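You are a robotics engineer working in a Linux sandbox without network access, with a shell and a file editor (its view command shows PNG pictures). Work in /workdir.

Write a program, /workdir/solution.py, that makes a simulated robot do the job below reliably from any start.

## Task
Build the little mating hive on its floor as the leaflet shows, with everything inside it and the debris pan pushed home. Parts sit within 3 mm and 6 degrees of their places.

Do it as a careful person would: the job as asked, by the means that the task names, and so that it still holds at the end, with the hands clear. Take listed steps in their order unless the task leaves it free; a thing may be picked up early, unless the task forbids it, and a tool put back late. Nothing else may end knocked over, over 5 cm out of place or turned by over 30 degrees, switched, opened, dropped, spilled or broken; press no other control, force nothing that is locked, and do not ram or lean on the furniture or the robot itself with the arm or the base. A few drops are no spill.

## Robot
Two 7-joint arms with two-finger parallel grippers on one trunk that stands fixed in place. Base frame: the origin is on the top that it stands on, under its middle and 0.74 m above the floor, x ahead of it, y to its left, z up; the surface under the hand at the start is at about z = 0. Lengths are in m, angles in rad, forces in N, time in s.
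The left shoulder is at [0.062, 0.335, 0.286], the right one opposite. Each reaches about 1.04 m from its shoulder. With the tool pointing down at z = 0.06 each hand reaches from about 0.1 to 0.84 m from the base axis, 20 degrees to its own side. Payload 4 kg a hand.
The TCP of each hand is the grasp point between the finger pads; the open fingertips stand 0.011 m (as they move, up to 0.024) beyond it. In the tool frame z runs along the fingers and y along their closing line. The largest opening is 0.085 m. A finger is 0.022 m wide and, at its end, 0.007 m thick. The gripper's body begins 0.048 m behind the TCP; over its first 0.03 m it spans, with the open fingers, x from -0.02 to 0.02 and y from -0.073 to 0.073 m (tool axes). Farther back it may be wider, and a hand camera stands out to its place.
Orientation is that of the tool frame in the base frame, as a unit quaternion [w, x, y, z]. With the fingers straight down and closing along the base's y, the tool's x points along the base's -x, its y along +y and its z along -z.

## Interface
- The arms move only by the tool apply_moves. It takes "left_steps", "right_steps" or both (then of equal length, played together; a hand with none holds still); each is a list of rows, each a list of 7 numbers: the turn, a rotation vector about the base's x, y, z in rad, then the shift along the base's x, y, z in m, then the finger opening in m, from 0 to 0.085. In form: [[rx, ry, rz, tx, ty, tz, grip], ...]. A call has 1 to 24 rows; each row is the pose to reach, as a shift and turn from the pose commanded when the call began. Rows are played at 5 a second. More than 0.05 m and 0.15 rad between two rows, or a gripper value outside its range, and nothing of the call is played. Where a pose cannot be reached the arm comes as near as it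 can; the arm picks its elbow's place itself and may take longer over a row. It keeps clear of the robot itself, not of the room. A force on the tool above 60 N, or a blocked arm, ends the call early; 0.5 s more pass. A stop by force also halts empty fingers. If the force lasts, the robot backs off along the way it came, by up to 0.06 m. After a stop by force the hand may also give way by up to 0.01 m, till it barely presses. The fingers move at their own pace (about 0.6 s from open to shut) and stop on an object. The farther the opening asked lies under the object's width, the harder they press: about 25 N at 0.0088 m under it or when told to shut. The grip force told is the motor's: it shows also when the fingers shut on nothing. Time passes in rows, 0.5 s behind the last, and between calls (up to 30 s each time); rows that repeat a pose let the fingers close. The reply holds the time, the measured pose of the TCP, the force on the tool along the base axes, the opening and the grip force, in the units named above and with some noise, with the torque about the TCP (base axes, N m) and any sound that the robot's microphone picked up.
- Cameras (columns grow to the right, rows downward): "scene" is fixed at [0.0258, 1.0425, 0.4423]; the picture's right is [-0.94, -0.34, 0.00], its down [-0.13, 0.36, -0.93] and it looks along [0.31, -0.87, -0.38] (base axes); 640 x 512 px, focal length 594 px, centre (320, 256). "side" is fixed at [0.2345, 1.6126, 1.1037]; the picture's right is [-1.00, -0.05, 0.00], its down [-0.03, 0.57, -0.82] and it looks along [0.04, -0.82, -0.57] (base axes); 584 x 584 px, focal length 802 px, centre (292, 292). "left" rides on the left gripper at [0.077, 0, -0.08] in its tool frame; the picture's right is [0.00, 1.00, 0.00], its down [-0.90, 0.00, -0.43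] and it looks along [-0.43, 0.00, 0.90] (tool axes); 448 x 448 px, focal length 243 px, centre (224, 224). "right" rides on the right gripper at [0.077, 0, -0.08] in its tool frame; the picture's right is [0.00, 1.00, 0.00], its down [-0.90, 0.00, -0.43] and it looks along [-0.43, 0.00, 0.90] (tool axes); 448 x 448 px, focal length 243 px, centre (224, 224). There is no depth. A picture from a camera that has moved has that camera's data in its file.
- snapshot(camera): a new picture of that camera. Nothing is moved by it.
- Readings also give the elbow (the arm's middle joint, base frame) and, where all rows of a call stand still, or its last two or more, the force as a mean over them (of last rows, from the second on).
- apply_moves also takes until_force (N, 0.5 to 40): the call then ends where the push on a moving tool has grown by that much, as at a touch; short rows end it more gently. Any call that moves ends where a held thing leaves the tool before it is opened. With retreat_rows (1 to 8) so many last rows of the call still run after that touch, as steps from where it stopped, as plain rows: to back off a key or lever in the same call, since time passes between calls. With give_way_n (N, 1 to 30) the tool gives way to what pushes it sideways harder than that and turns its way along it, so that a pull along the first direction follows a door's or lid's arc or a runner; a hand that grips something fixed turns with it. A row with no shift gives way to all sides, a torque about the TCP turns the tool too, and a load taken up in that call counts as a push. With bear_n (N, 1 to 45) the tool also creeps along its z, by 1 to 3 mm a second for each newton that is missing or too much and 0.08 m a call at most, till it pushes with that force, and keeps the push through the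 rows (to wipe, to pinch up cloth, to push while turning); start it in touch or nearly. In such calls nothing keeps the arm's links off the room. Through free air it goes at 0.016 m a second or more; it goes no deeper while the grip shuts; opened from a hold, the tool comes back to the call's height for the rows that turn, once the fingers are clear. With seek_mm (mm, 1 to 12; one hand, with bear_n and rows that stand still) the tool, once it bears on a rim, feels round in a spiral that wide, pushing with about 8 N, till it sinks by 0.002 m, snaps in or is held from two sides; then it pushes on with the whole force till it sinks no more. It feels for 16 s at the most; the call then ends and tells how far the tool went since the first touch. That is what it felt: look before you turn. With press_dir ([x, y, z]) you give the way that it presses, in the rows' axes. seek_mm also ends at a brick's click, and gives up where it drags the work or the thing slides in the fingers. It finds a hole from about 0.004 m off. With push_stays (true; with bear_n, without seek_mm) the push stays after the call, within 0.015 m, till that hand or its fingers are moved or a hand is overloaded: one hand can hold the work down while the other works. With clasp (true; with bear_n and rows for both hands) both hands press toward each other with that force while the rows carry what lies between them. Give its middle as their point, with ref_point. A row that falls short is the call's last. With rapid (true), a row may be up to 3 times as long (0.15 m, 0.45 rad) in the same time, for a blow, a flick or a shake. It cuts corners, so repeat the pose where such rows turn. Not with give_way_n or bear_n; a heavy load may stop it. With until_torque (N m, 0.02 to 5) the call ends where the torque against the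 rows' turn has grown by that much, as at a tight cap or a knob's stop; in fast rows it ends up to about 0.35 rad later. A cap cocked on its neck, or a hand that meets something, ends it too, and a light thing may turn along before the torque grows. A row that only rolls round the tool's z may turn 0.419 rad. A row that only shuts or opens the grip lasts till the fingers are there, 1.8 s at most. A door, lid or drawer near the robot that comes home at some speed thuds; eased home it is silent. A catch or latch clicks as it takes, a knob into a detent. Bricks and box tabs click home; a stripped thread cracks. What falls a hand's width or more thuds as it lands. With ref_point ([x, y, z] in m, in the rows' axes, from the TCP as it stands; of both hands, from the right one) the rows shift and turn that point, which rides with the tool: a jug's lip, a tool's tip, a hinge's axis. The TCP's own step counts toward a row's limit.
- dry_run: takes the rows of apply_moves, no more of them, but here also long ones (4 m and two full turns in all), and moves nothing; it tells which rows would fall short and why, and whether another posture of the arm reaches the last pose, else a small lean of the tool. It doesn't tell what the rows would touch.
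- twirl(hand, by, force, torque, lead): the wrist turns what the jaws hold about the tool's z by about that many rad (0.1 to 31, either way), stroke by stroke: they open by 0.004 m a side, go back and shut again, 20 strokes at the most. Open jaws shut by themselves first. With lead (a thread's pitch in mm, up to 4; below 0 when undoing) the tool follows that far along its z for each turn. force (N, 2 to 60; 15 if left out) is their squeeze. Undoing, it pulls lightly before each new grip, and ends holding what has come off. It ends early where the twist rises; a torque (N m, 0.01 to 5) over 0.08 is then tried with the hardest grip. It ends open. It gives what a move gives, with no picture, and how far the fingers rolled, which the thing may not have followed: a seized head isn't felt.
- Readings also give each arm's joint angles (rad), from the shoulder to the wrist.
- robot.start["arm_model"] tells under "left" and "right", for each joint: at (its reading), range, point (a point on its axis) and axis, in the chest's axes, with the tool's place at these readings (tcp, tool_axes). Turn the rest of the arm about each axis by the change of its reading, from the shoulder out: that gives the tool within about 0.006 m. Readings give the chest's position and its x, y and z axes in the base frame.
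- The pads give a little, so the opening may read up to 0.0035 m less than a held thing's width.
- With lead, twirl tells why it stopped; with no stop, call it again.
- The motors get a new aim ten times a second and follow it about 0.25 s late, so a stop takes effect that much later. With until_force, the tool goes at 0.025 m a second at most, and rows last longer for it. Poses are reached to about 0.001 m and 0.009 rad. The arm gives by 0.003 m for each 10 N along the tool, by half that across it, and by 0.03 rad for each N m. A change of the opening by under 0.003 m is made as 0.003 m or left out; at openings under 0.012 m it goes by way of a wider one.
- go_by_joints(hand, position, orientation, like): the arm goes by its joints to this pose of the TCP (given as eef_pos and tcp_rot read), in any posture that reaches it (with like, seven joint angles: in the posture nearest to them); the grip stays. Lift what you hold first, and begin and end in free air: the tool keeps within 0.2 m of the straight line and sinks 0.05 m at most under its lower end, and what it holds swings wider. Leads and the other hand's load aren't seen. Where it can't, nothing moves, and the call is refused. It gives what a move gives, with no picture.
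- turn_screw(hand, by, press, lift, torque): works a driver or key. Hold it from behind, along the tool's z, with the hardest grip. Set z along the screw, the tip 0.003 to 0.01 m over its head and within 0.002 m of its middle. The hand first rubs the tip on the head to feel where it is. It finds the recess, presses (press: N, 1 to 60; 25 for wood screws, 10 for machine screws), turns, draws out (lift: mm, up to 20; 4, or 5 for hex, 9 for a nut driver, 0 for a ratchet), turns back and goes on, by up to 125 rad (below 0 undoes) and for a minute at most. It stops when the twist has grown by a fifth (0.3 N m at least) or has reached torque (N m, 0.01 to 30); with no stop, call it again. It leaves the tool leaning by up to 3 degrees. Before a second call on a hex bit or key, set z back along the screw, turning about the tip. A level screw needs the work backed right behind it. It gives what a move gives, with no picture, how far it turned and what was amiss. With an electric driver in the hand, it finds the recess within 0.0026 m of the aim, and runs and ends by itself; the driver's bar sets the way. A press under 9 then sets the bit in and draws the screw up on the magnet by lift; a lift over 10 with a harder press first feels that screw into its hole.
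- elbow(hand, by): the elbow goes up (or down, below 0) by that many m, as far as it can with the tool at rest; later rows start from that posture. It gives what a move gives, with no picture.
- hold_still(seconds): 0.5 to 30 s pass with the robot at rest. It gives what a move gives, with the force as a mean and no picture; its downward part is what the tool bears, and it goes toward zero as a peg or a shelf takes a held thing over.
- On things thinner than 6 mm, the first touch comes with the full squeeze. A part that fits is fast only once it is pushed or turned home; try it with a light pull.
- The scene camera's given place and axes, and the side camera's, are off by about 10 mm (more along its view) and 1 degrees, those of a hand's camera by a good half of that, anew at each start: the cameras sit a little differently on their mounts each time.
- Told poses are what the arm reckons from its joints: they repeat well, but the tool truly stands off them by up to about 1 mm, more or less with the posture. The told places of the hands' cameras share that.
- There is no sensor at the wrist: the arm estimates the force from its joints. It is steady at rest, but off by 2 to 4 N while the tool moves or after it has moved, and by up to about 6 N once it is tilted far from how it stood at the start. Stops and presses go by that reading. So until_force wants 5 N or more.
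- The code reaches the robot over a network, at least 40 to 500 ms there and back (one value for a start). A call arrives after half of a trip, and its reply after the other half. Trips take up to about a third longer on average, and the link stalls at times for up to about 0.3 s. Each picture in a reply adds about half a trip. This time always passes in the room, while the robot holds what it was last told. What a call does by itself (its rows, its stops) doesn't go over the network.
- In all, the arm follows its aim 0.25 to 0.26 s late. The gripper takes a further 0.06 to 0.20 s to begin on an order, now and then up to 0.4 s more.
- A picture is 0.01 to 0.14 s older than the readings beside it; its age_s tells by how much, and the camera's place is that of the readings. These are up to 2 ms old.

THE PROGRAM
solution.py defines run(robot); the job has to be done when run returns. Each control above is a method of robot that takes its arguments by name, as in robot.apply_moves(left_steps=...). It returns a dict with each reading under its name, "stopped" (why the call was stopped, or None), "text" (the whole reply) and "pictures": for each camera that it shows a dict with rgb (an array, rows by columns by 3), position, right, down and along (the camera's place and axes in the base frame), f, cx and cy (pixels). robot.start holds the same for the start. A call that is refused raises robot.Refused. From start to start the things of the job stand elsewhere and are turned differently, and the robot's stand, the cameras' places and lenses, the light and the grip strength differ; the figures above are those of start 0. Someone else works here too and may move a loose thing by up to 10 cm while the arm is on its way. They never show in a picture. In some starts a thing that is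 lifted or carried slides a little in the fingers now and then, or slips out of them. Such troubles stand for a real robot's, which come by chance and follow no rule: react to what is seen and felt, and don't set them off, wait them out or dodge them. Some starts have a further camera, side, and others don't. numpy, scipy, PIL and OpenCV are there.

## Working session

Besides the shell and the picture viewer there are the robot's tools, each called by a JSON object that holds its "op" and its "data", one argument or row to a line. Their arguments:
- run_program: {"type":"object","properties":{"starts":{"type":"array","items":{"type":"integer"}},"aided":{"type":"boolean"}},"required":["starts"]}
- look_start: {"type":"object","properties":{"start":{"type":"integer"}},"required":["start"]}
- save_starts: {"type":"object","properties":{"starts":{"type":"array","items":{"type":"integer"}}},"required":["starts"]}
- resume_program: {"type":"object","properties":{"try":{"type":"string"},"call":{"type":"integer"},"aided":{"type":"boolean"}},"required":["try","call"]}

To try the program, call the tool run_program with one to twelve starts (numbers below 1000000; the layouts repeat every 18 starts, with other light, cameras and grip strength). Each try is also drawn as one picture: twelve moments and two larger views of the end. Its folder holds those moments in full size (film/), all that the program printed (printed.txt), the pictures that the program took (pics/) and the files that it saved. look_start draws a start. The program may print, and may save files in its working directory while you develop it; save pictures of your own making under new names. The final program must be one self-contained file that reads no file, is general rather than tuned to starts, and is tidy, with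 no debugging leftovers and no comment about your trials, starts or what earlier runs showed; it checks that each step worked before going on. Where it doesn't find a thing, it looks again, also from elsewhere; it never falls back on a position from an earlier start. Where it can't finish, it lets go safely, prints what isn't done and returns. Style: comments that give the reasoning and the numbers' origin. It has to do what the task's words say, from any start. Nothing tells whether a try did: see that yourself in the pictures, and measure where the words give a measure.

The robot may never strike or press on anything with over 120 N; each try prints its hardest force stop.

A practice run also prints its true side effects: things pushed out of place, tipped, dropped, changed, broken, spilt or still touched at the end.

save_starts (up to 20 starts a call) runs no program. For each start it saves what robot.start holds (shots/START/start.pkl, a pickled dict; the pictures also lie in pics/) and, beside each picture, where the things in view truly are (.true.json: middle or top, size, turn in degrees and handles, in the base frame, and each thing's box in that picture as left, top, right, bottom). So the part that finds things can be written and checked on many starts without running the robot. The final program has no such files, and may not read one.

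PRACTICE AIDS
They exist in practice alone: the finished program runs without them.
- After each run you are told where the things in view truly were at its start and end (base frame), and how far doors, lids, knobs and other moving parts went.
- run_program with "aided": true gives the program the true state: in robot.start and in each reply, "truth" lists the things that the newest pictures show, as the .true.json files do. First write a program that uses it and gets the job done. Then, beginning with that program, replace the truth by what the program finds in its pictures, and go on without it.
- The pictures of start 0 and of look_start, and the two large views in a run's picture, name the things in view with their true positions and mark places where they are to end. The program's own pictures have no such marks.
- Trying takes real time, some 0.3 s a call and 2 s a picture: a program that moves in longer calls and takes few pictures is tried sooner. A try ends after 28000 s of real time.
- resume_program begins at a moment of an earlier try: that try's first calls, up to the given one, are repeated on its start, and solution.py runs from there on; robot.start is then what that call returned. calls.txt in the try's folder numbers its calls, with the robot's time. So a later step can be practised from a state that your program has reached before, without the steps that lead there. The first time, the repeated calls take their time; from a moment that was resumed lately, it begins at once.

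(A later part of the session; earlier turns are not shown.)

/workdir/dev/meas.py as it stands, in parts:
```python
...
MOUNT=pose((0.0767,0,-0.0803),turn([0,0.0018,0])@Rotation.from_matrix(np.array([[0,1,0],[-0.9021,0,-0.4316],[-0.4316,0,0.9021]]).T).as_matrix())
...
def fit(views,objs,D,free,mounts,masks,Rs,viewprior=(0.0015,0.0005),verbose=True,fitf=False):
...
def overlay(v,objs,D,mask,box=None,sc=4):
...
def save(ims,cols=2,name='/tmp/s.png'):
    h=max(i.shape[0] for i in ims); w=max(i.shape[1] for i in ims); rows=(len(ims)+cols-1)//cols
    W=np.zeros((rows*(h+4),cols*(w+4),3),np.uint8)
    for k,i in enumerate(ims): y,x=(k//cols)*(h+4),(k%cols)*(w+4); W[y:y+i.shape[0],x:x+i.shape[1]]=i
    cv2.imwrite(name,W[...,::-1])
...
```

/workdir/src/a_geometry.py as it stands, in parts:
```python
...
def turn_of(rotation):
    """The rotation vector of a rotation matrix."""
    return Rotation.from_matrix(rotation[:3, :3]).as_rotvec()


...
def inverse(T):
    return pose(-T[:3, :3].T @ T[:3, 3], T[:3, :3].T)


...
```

View /tmp/s.png

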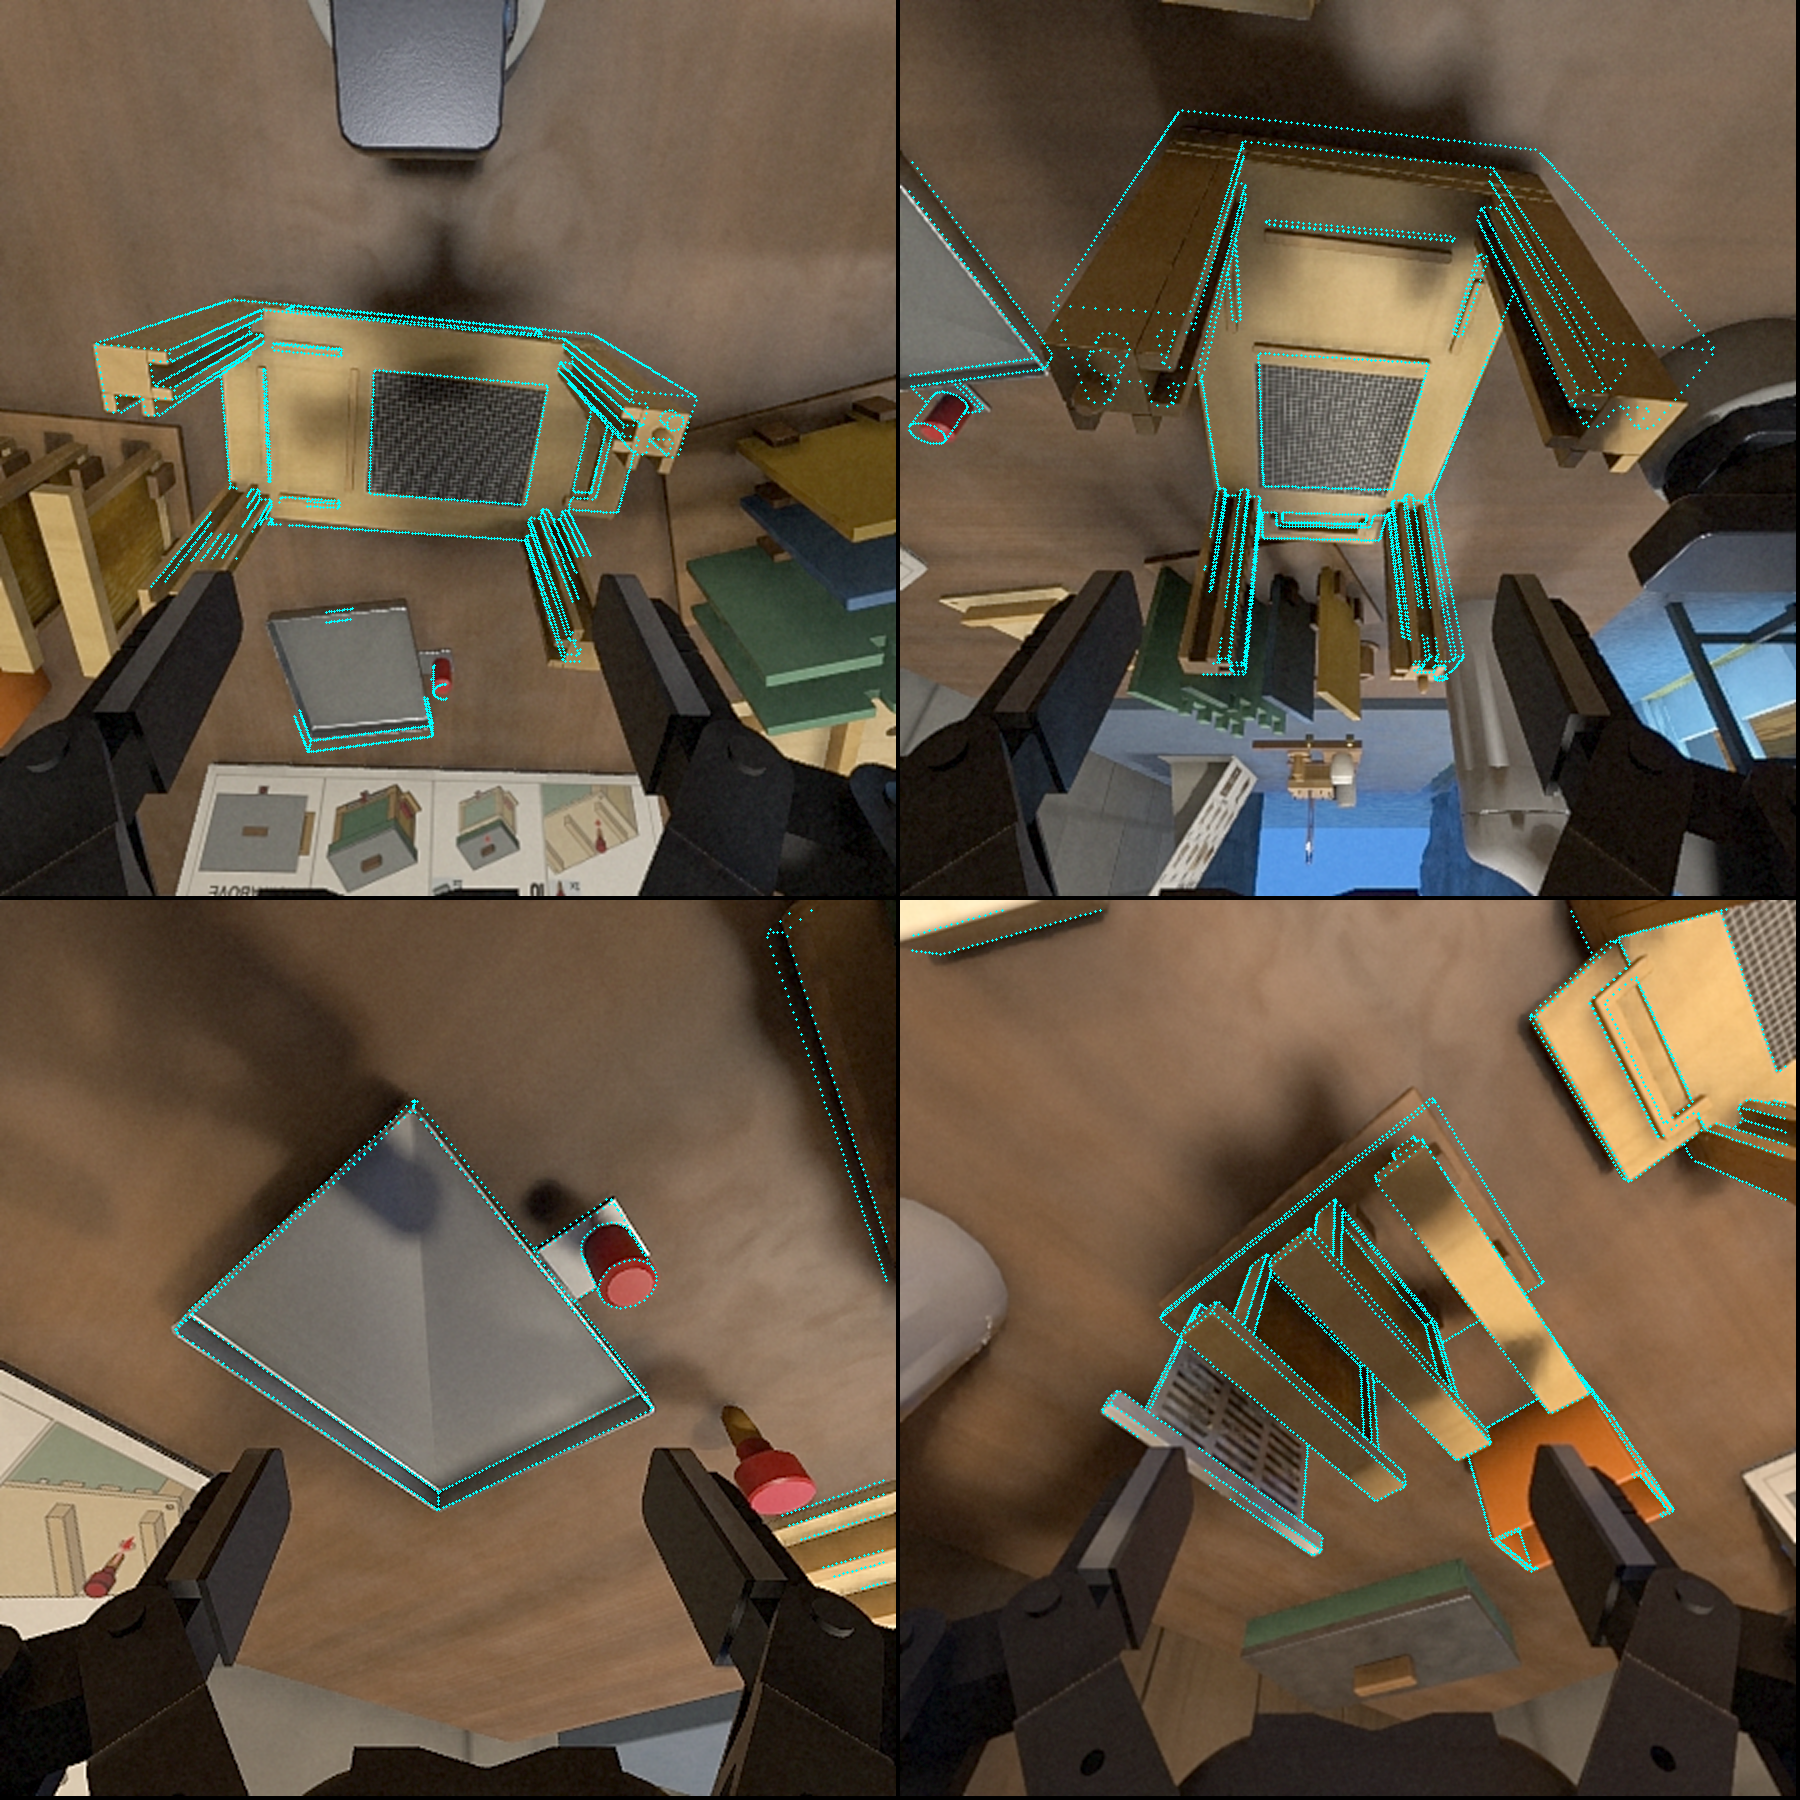

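```bash
cd /workdir; export OMP_NUM_THREADS=1 OPENBLAS_NUM_THREADS=1; cat > /tmp/m4.py <<'E'
import sys; sys.path.insert(0,'/workdir/dev')
import warnings; warnings.simplefilter('ignore')
from meas import *
import models as M
views,objs,D,mounts,masks=pickle.load(open('/tmp/state.pkl','rb'))
views=[v for v in views if v.key=='']; objs=[o for o in objs if o.key=='']; del mounts['aleft']
D.update(floor_deck=26,floor_under=18,floor_top=126,floor_r0=31,floor_r1=35,floor_r2=82,floor_r3=86,floor_rz=30,floor_pz=30,floor_pinz=132,floor_landz1=25,frack_y=62,frack_x=96)
free=[k for k in D if k not in('floor_base','side_h','end_h','crown_L','wrack_z','frack_z','floor_r0','floor_r3','floor_rz','floor_pz')]
fit(views,objs,D,[],mounts,masks,[3,3,2],viewprior=(0.003,0.001))
fit(views,objs,D,free,mounts,masks,[2,2,2,1.5,1.5,1.5],viewprior=(0.003,0.001),fitf=True)
print({k:round(float(v),2) for k,v in D.items()})
L=pickle.load(open('runs/004_start1/log.pkl','rb'))
for i,v in enumerate(views):
    t=inverse(v.told)@v.tool@MOUNT
    print(i,v.hand,v.tag,'fit',(v.d*1000).round(1),'tcp-based',(turn_of(t)*1000).round(1),(t[:3,3]*1000).round(1))
pickle.dump((views,objs,D,mounts,masks),open('/tmp/state2.pkl','wb'))
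save([overlay(views[i],objs,D,masks[views[i].hand],sc=2) for i in (1,4,7,33)])
E
time python3 /tmp/m4.py
```

```text
3 91732 mad 0.277 f 242.6 {'left': [2.1, -0.2, 1.3, -4.5, -0.0, -0.1], 'right': [5.9, 0.4, 5.3, -2.9, -0.6, -4.9]}
3 92142 mad 0.256 f 242.6 {'left': [2.1, -0.1, 1.2, -4.6, 0.0, -0.1], 'right': [5.7, 0.6, 5.3, -2.9, -0.6, -5.0]}
2 89660 mad 0.243 f 242.6 {'left': [2.2, 0.0, 1.1, -4.6, 0.0, -0.1], 'right': [5.7, 0.6, 5.1, -2.9, -0.6, -4.9]}
2 89738 mad 0.239 f 242.85225925605732 {'left': [2.3, 0.2, 1.1, -4.6, 0.0, -0.4], 'right': [5.9, 0.3, 5.1, -2.9, -0.5, -5.4]}
2 85836 mad 0.226 f 242.90804137301092 {'left': [2.3, 0.4, 1.2, -4.7, 0.1, -0.4], 'right': [6.2, -0.1, 5.0, -2.8, -0.4, -5.6]}
2 90560 mad 0.231 f 242.87617924560485 {'left': [2.4, 0.3, 1.3, -4.7, 0.1, -0.5], 'right': [6.4, -0.2, 5.0, -2.8, -0.4, -5.6]}
1.5 86204 mad 0.218 f 242.83792425113612 {'left': [2.5, 0.4, 1.3, -4.6, 0.1, -0.4], 'right': [6.3, -0.1, 5.0, -2.8, -0.4, -5.6]}
1.5 88688 mad 0.218 f 242.79232920229776 {'left': [2.6, 0.3, 1.3, -4.6, 0.1, -0.4], 'right': [6.3, -0.1, 5.0, -2.8, -0.4, -5.5]}
1.5 88733 mad 0.214 f 242.77723989469862 {'left': [2.6, 0.2, 1.3, -4.6, 0.1, -0.4], 'right': [6.2, 0.0, 5.0, -2.9, -0.4, -5.5]}
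{'floor_L': 106.59, 'floor_W': 66.8, 'floor_deck': 25.97, 'floor_under': 18.3, 'floor_base': 2.0, 'floor_slot': 71.19, 'floor_top': 125.93, 'floor_cx': 89.03, 'floor_cy': 49.09, 'floor_lx': 82.11, 'floor_ly': 42.12, 'floor_ga': 53.48, 'floor_gb': 62.59, 'floor_gc': 93.38, 'floor_gd': 102.49, 'floor_land': 139.51, 'floor_landw': 41.47, 'floor_landz0': 18.17, 'floor_landz1': 25.42, 'floor_m0': -77.77, 'floor_m1': 21.81, 'floor_mw': 39.79, 'floor_r0': 31.0, 'floor_r1': 34.54, 'floor_r2': 81.7, 'floor_r3': 86.0, 'floor_rw': 40.07, 'floor_rw2': 34.86, 'floor_ry0': 46.15, 'floor_ry1': 50.34, 'floor_rx0': 40.12, 'floor_rx1': 75.56, 'floor_rz': 30.0, 'floor_p0': -121.85, 'floor_p1': -117.97, 'floor_p2': -103.79, 'floor_py0': 27.56, 'floor_py1': 31.95, 'floor_pz': 30.0, 'floor_pinx': 97.99, 'floor_piny': 58.0, 'floor_pinr': 2.94, 'floor_pinz': 132.2, 'pan_x': 69.53, 'pan_y': 54.39, 'pan_h': 11.09, 'pan_t': 0.12, 'pan_tabx': 11.79, 'pan_taby': 81.98, 'pan_tabz': 3.03, 'pan_ky': 73.16, 'pan_kr': 7.8, 'pan_kz': 26.36, 'crown_t': 6.0, 'crown_bx': 82.04, 'crown_bw': 6.69, 'crown_bl': 49.74, 'crown_bz': 21.81, 'crown_hx': -49.59, 'crown_hr': 7.0, 'crown_px': 98.12, 'crown_py': 58.06, 'crown_pr': 3.98, 'crown_L': 107.0, 'crown_W': 66.92, 'side_L': 88.44, 'side_t': 3.84, 'side_h': 100.0, 'side_nz': 89.91, 'side_a0': -76.32, 'side_a1': -56.02, 'side_b0': -43.45, 'side_b1': -23.03, 'side_c0': -10.24, 'side_c1': 9.94, 'side_d0': 19.67, 'side_d1': 28.09, 'end_L': 48.14, 'end_t': 3.71, 'end_h': 100.0, 'block_x': 5.52, 'block_y': 24.65, 'block_z': 23.49, 'feeder_x': 22.22, 'feeder_y': 44.65, 'feeder_z': 79.17, 'feeder_t': 2.54, 'candy_x': 16.56, 'candy_y': 35.88, 'candy_z': 32.12, 'frame_x': 8.95, 'frame_y': 61.97, 'frame_z0': 76.4, 'frame_z1': 84.58, 'frame_y0': 40.33, 'frame_y1': 45.72, 'frame_sx':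 5.8, 'frame_bz': 5.55, 'frame_cx': 1.09, 'excl_x': 2.94, 'excl_y': 61.95, 'excl_z0': 89.52, 'excl_z1': 97.62, 'excl_py': 47.07, 'excl_px': 2.24, 'wrack_x': 94.09, 'wrack_y': 83.65, 'wrack_z': 8.0, 'wrack_px0': 22.31, 'wrack_px1': 37.89, 'wrack_py0': 5.39, 'wrack_py1': 10.75, 'wrack_pz': 30.16, 'wrack_pitch': 44.01, 'frack_x': 93.81, 'frack_y': 61.31, 'frack_z': 8.0}
0 left floor fit [ 1.6 -0.8 -1.4  1.4  0.5  0.8] tcp-based [-0.1  2.2  0.8] [-0.1  0.7  0.2]
1 left floor fit [ 0.2 -0.  -1.1  0.2  1.   0.8] tcp-based [-2.3 -0.9 -1.8] [-0.9  0.7 -0. ]
2 left floor fit [-1.1  0.4 -1.3 -0.4  0.2  0.9] tcp-based [ 0.  -0.5 -0.9] [-0.5 -0.2  0.2]
3 left floor fit [-2.  -0.8 -1.1 -0.2 -0.7  0.6] tcp-based [ 1.1 -1.3 -1.8] [ 0.4 -0.4 -0.1]
4 left floor fit [-0.6  0.1 -0.2 -0.3  0.  -0.1] tcp-based [-0.9 -1.3 -0.3] [ 0.6 -0.  -0.5]
5 left floor fit [ 0.9  0.4  0.2 -0.   0.  -0.6] tcp-based [-0.1  1.3 -2. ] [ 0.1 -0.4 -0.1]
6 left floor fit [ 0.8  0.5 -1.1 -0.5  0.2 -0.6] tcp-based [ 0.8 -0.5 -1.3] [ 0.2 -0.3 -1. ]
7 left floor fit [-0.8  0.1  0.5 -0.7  0.4 -0.2] tcp-based [-1.7 -0.7  1.2] [-0.3 -0.   0. ]
8 left pan fit [-3.8 -4.1  0.9  0.2 -0.5  0.1] tcp-based [-2.1  0.2 -0.5] [-0.9  0.2  0.2]
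9 left pan fit [11.   3.7  1.3 -0.4  2.1 -2. ] tcp-based [0.6 0.  1.1] [-0.3  0.5  0.2]
10 left pan fit [ 1.  -1.8 -1.   0.   0.  -0.1] tcp-based [ 0.9  0.5 -2.3] [-0.6 -0.2 -0.5]
11 left pan fit [-0.6  0.1 -0.5  0.  -0.3 -0.8] tcp-based [ 1.   0.  -0.7] [ 0.4 -0.1 -0.4]
12 left pan fit [ 4.9  2.5  0.3  0.1  0.1 -1.1] tcp-based [0.2 0.5 0.6] [ 0.1 -0.2 -0.1]
13 left cell fit [ 4.9  0.1  0.9 -0.  -0.1 -0.3] tcp-based [ 1.  -0.4  1. ] [ 0.  -0.3 -0.6]
14 left cell fit [-3.4 -0.3  1.1  0.2 -0.6 -0.8] tcp-based [-1.1  1.1 -1.4] [ 0.  -0.2 -1. ]
15 left cell fit [-2.2  0.5  0.4  0.3 -0.4 -0.6] tcp-based [ 0.8 -1.5  2.1] [ 0.9 -0.1 -0.2]
16 left cell fit [-0.2  0.9 -0.  -0.6 -0.2 -0.2] tcp-based [-0.3 -0.5  0.4] [-0.2 -0.2 -0.6]
17 left walls fit [ 1.2  2.4  0.1 -0.3 -0.1 -0.2] tcp-based [ 1.3 -0.1 -1.5] [0.1 0.  0.3]
18 left walls fit [-1.5 -0.5  0.3  0.  -0.3 -0.3] tcp-based [-0.6 -1.2 -1.1] [ 0.1 -0.2 -0.3]
19 left walls fit [-0.7  1.4  0.7 -0.3 -0.1 -0.1] tcp-based [ 1.1  0.1 -0.6] [-0.5  0.  -0.2]
20 left walls fit [ 2.  -2.7 -0.8  0.7  0.6 -0.1] tcp-based [-0.3 -1.  -1. ] [-0.8  0.2  0.4]
21 left walls fit [-1.6 -0.   0.7  0.3 -0.3 -0.3] tcp-based [-0.4 -0.2 -1.3] [ 0.1 -0.1  0. ]
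22 left walls fit [-2.2 -0.3 -0.5  0.  -0.5 -0.1] tcp-based [2.  0.7 0.6] [ 0.5  0.4 -0.2]
23 left crown fit [-1.4 -1.5 -0.6 -0.5 -0.5  1.1] tcp-based [ 2.3 -1.1  0.3] [ 0.3 -0.3  0.3]
24 left crown fit [-2.2 -0.5 -0.  -0.4 -0.6  1.3] tcp-based [2.2 3.  0.5] [-1.1  0.2 -0. ]
25 left crown fit [-1.7  0.1  0.1 -0.1 -0.1  1.4] tcp-based [ 0.8  0.2 -1.8] [-0.3 -0.1 -0.4]
26 left crown fit [-0.9 -0.3  0.2  0.5  0.2  0.9] tcp-based [-0.9 -2.6  1.3] [-0.5  0.3 -0. ]
27 left crown fit [ 0.6 -0.1  0.   1.  -0.1  0.9] tcp-based [-1.3 -0.2  2. ] [-0.2  0.3  0.3]
28 left block fit [-1.6  2.  -1.1  0.4  0.1 -0.3] tcp-based [ 1.3 -0.2 -1.5] [-0.2 -0.4  0.3]
29 left block fit [ 1.7 -0.9  3.3  0.1  0.3 -0.2] tcp-based [-0.1  2.  -1. ] [ 0.2 -0.1 -0.5]
30 left block fit [-2.5 -0.2 -0.2 -0.6 -0.3  0. ] tcp-based [ 2.   1.5 -3. ] [ 0.3 -0.  -0.6]
31 right floor fit [-2.5 -0.2  3.9 -0.7  0.3 -0. ] tcp-based [-0.1  0.4  1.4] [-1.1  0.1  0.6]
32 right floor fit [-3.  -3.   1.3  0.3 -0.5 -0.3] tcp-based [-1.2  0.2  0.1] [-0.3 -1.4  0.3]
33 right floor fit [-1.8 -5.2 -2.1  1.5  1.3  0.2] tcp-based [-3.9 -0.9 -0.6] [ 0.6 -1.   0. ]
34 right frames fit [ 0.3 -0.8 -1.6  0.8  0.   0.1] tcp-based [-3.5 -2.8 -0. ] [ 1.  -1.3  0.6]
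35 right frames fit [ 1.3  2.9 -1.4  0.1 -0.9 -0.6] tcp-based [-1.5  1.3 -0.9] [-0.1 -1.5 -0.6]
36 right frames fit [ 0.1  1.4 -2.3  0.4 -0.2 -0. ] tcp-based [-0.8  1.1 -0.6] [ 0.9 -1.2 -0.4]
37 right frames fit [ 1.4  3.6 -0.4 -0.  -1.4 -1. ] tcp-based [ 0.9 -0.7 -2.8] [-0.7 -1.2 -1.3]
38 right frames fit [-1.  -0.3  0.5 -0.7 -0.5  0.4] tcp-based [ 0.6 -0.9  0.1] [-1.2  0.   0.3]
39 right frames fit [ 2.   2.7  2.8 -1.   0.3  0.3] tcp-based [0.5 1.  2.9] [-1.4  0.6  0.9]
40 right frames fit [ 3.6  2.2  3.1 -0.2  0.5  0.4] tcp-based [ 0.5 -1.9  0.3] [0.1 0.9 1.3]
41 right feeder fit [0.6 1.1 0.9 0.3 1.1 0.6] tcp-based [ 1.2 -1.6 -2.3] [-0.   1.6  0.9]
42 right feeder fit [ 3.7  3.6 -0.  -0.6  0.2 -0. ] tcp-based [1.3 0.5 1.5] [-1.2  0.6  0.9]
43 right feeder fit [ 2.   1.4 -0.  -0.6  0.1  0.1] tcp-based [ 1.7  2.6 -1.1] [-1.7 -0.1 -0. ]
44 right feeder fit [ 0.4  2.7  0.5 -0.1 -1.  -0.4] tcp-based [-1.7  1.1 -0. ] [-0.9 -1.1 -0.2]
45 right feeder fit [ 0.5 -0.9 -2.   0.2  0.5  0.2] tcp-based [-1.   0.8 -0.4] [-0.1 -0.9 -0.5]
46 right roof fit [-2.8 -1.6 -2.2  0.1 -0.   0.1] tcp-based [-1.6  0.2 -0.3] [ 0.2 -1.6 -0.4]
47 right roof fit [-1.2 -2.3 -0.4 -0.1  0.2 -0.2] tcp-based [-1.   0.9  0.4] [-0.1 -1.1 -0.6]
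48 right roof fit [-1.3 -2.6 -0.1 -0.1 -0.  -0.2] tcp-based [-1.3 -0.2 -1.5] [-0.3 -1.4 -0.6]
49 right roof fit [-0.8 -1.7 -0.5  0.4 -0.1  0.3] tcp-based [-0.6  1.5 -0.2] [-0.1 -1.7 -0.5]
50 right roof fit [-1.7 -3.2 -0.1  0.1 -0.  -0.1] tcp-based [-0.7  0.4 -0.1] [-0.5 -1.4 -0.4]
real	0m38.802s
user	0m36.890s
sys	0m1.828s
```

View /tmp/s.png

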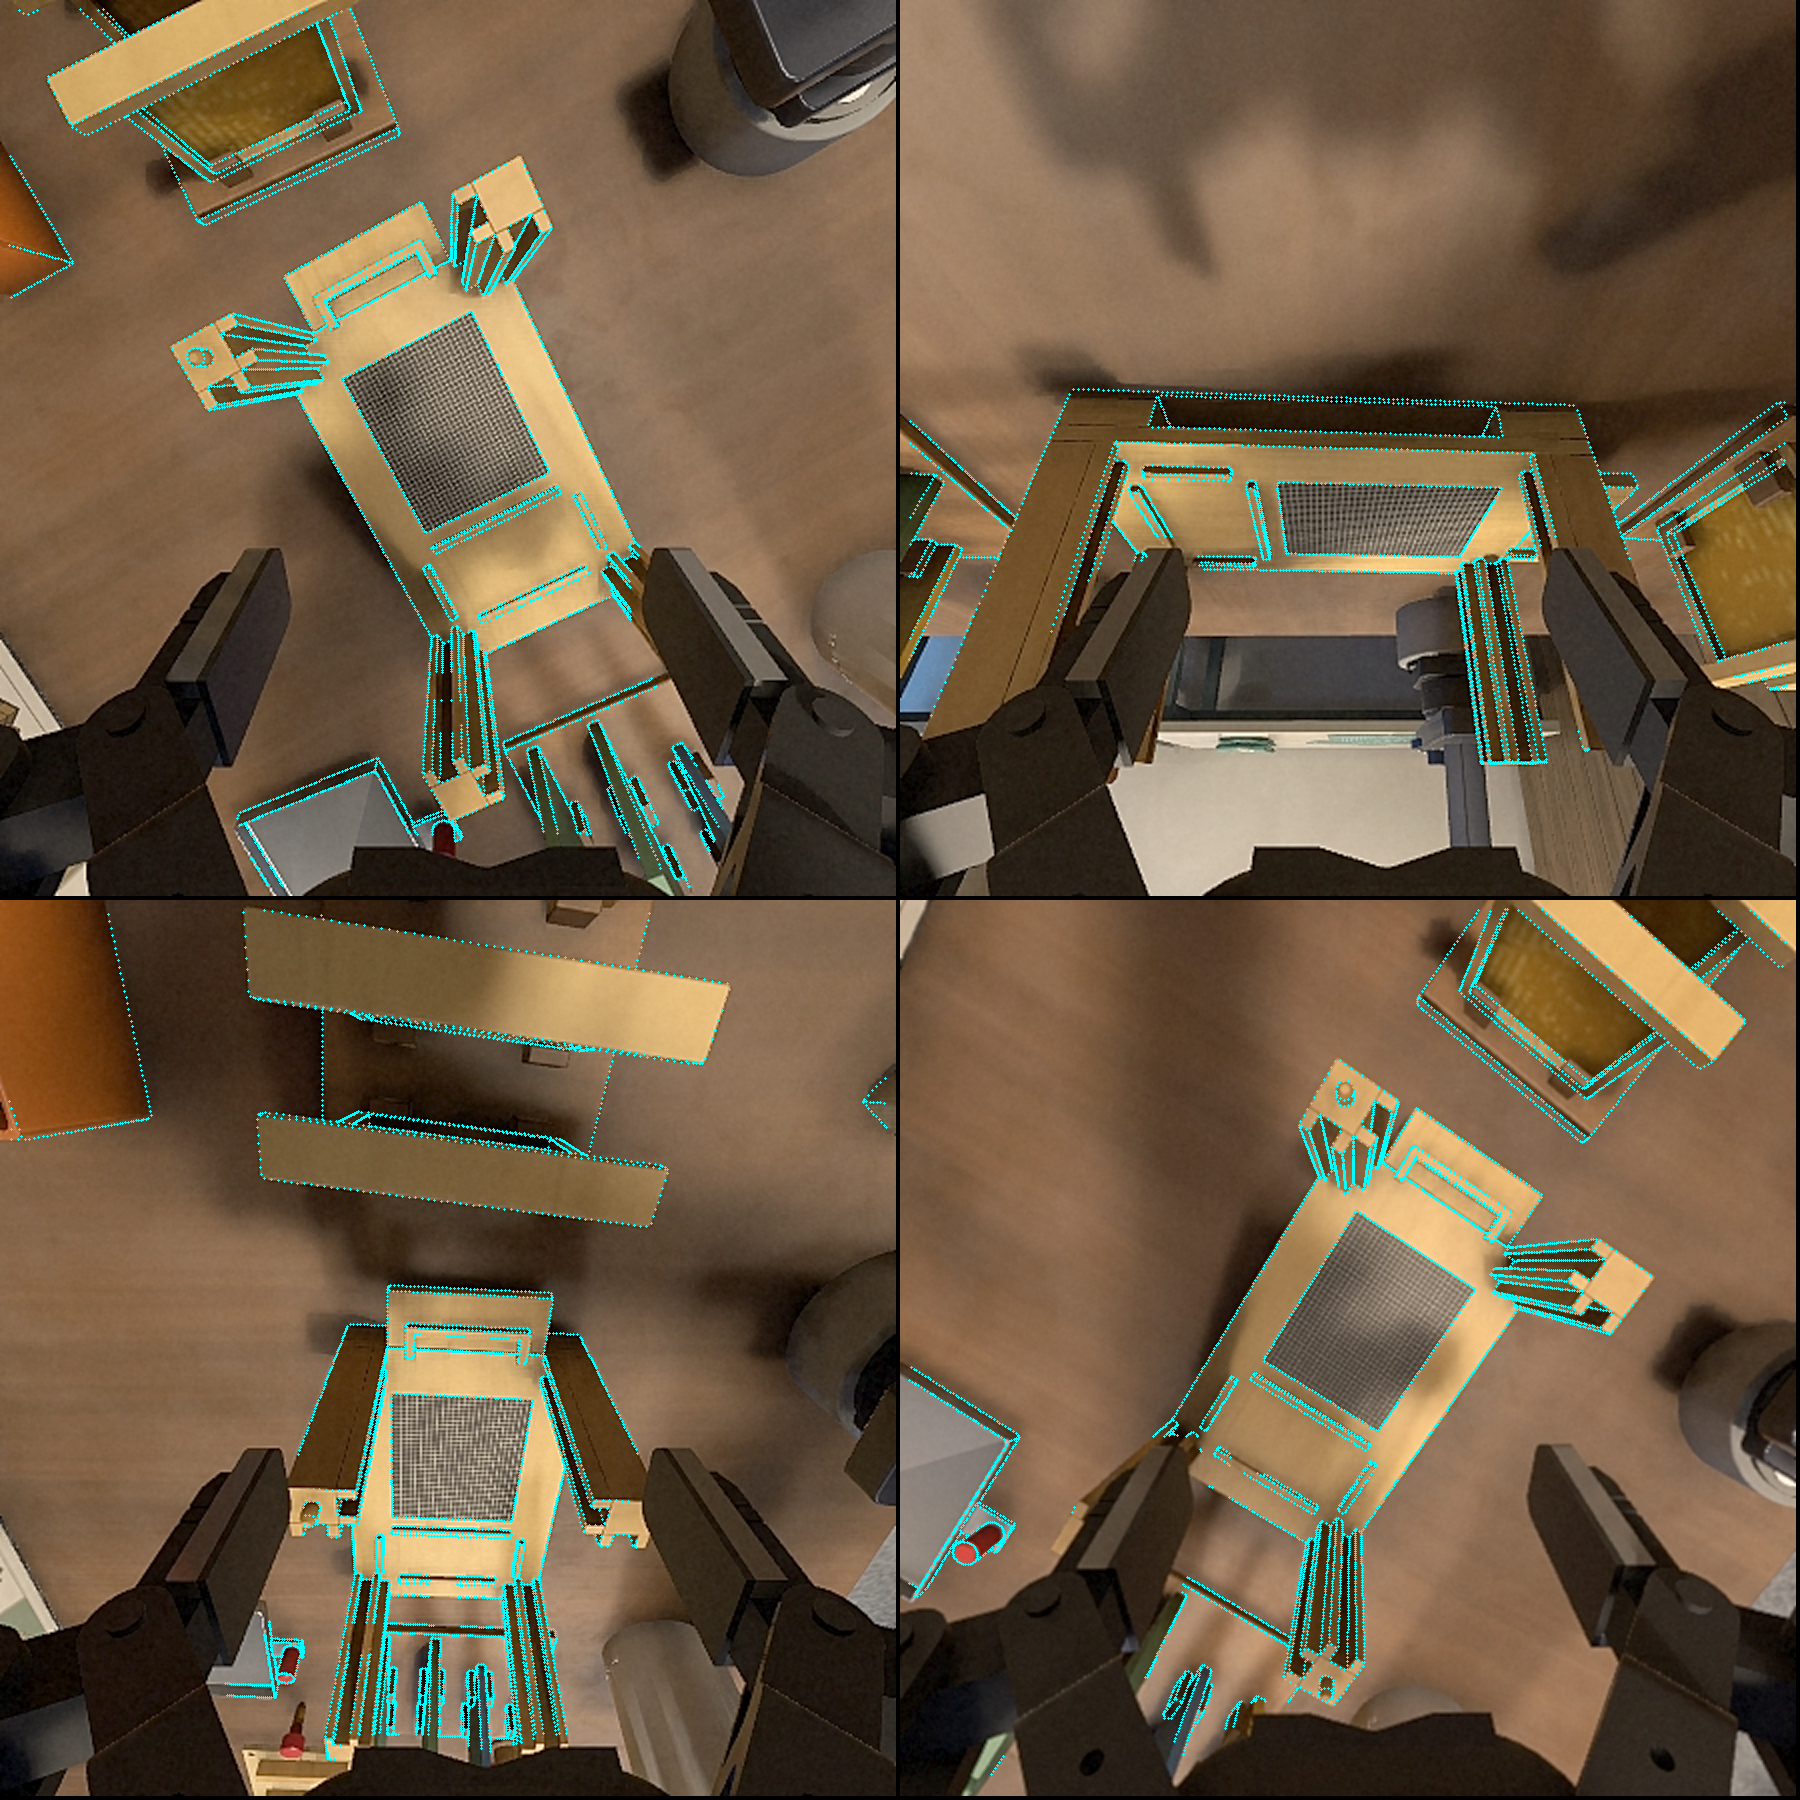

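```bash
cd /workdir; ls; ls dev src runs; cat src/a_geometry.py; cat dev/base.py
```

```text
dev
pics
runs
shots
solution.py
src
start0
dev:
base.py
meas.py
models.py
sheet.py

runs:
002_start0
003_start0
004_start1
005_start0
005_start19
005_start9

src:
a_geometry.py
import itertools
import math

import cv2
import numpy as np
from scipy import ndimage
from scipy.spatial.transform import Rotation

# ----------------------------------------------------------------------------
# Poses.  A pose is a 4 x 4 matrix; lengths are in metres, angles in radians.
# ----------------------------------------------------------------------------
MM = 0.001
EX, EY, EZ = np.eye(3)
HANDS = ("left", "right")


def unit(v):
    v = np.asarray(v, float)
    return v / np.linalg.norm(v, axis=-1, keepdims=True)


def turn(vector):
    """The rotation matrix of a rotation vector."""
    return cv2.Rodrigues(np.asarray(vector, float))[0]


def turn_of(rotation):
    """The rotation vector of a rotation matrix."""
    return Rotation.from_matrix(rotation[:3, :3]).as_rotvec()


def pose(place=(0, 0, 0), rotation=None):
    out = np.eye(4)
    out[:3, 3] = place
    if rotation is not None:
        out[:3, :3] = rotation
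    return out


def flat(x, y, yaw=0.0, z=0.0):
    """The pose of an upright thing."""
    return pose((x, y, z), turn(EZ * yaw))


def inverse(T):
    return pose(-T[:3, :3].T @ T[:3, 3], T[:3, :3].T)


def carry(T, points):
    """The points of a thing that stands at T."""
    return points @ T[:3, :3].T + T[:3, 3]


def shifted(T, by):
    """T moved along the outer axes."""
    return pose(T[:3, 3] + by, T[:3, :3])


def nudge(step):
    """The small motion [turn, shift] as a pose."""
    return pose(step[3:], turn(step[:3]))


def yaw_of(T):
    return math.atan2(T[1, 0], T[0, 0])


def wrap(angle):
    return (angle + np.pi) % (2 * np.pi) - np.pi


def apart(A, B):
    """The distance and the angle between two poses."""
    cosine = (np.trace(A[:3, :3].T @ B[:3, :3]) - 1) / 2
    return np.linalg.norm(A[:3, 3] - B[:3, 3]), math.acos(min(1.0, max(-1.0, cosine)))


def between(A, B, share):
    """The pose that lies this share of the straight way from A to B."""
    way = turn_of(B[:3, :3] @ A[:3, :3].T)
    return pose(A[:3, 3] + share * (B[:3, 3] - A[:3, 3]), turn(share * way) @ A[:3, :3])


import numpy as np, pickle
from scipy.spatial.transform import Rotation as Rot
def quat2R(q): return Rot.from_quat([q[1],q[2],q[3],q[0]]).as_matrix()
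def unit(v): v=np.asarray(v,float); return v/np.linalg.norm(v)
def Rz(a): return Rot.from_rotvec([0,0,a]).as_matrix()
DOWN=np.diag([-1.,1,-1])
CAM_P=np.array([0.077,0,-0.08]); 
CAM_R=np.array([[0,1,0],[-0.9021,0,-0.4316],[-0.4316,0,0.9021]]).T
class Bot:
    def __init__(s,robot):
        s.r=robot; s.last=robot.start; s.grip={'left':0.085,'right':0.085}; s.log=[]
    def pose(s,h): return np.array(s.last[h+'_eef_pos']),quat2R(s.last[h+'_tcp_rot'])
    def go(s,h,p,R=None,grip=None,step=0.045,rstep=0.14,**kw):
        if grip is not None: s.grip[h]=grip
        for _ in range(4):
            p0,R0=s.pose(h)
            if R is None: R=R0
            dp=np.array(p)-p0; rv=Rot.from_matrix(R@R0.T).as_rotvec()
            n=int(max(1,np.ceil(np.linalg.norm(dp)/step),np.ceil(np.linalg.norm(rv)/rstep)))
            rows=[list(rv*i/n)+list(dp*i/n)+[s.grip[h]] for i in range(1,min(n,24)+1)]
            s.last=s.r.apply_moves(**{h+'_steps':[[float(x) for x in r] for r in rows]},**kw)
            if s.last['stopped']: print('STOP',s.last['stopped']); break
            if n<=24: break
        e=np.linalg.norm(s.pose(h)[0]-p)
        if e>0.003: print('short',h,p,round(e,4))
        return s.last
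    def snap(s,h,tag=''):
        r=s.r.snapshot(camera=h); pic=r['pictures'][h]
        s.log.append(dict(tag=tag,hand=h,pic=pic,pose=s.pose(h),truth=r.get('truth'),read={k:v for k,v in r.items() if k not in('pictures','truth')}))
        return pic
    def save(s,n='log.pkl'): pickle.dump(s.log,open(n,'wb'))
def look_pose(target,along,dist,downhint):
    z=unit(along); y=np.asarray(downhint,float); y=unit(y-z*(y@z)); x=np.cross(y,z)
    Rc=np.array([x,y,z]).T; R=Rc@CAM_R.T; R=Rot.from_matrix(R).as_matrix()
    return np.array(target)-z*dist-R@CAM_P,R
def view(b,h,t,az,el,dist,tag):
    a=np.radians(az); e=np.radians(el)
    along=np.array([np.cos(a)*np.sin(e),np.sin(a)*np.sin(e),-np.cos(e)])
    dh=np.array([np.cos(a)*np.cos(e),np.sin(a)*np.cos(e),np.sin(e)])
    p,R=look_pose(t,along,dist,dh)
    b.go(h,p,R)
    b.snap(h,tag)
def up(b,h,z=0.3):
    p,R=b.pose(h); b.go(h,[p[0],p[1],max(z,p[2])])
```

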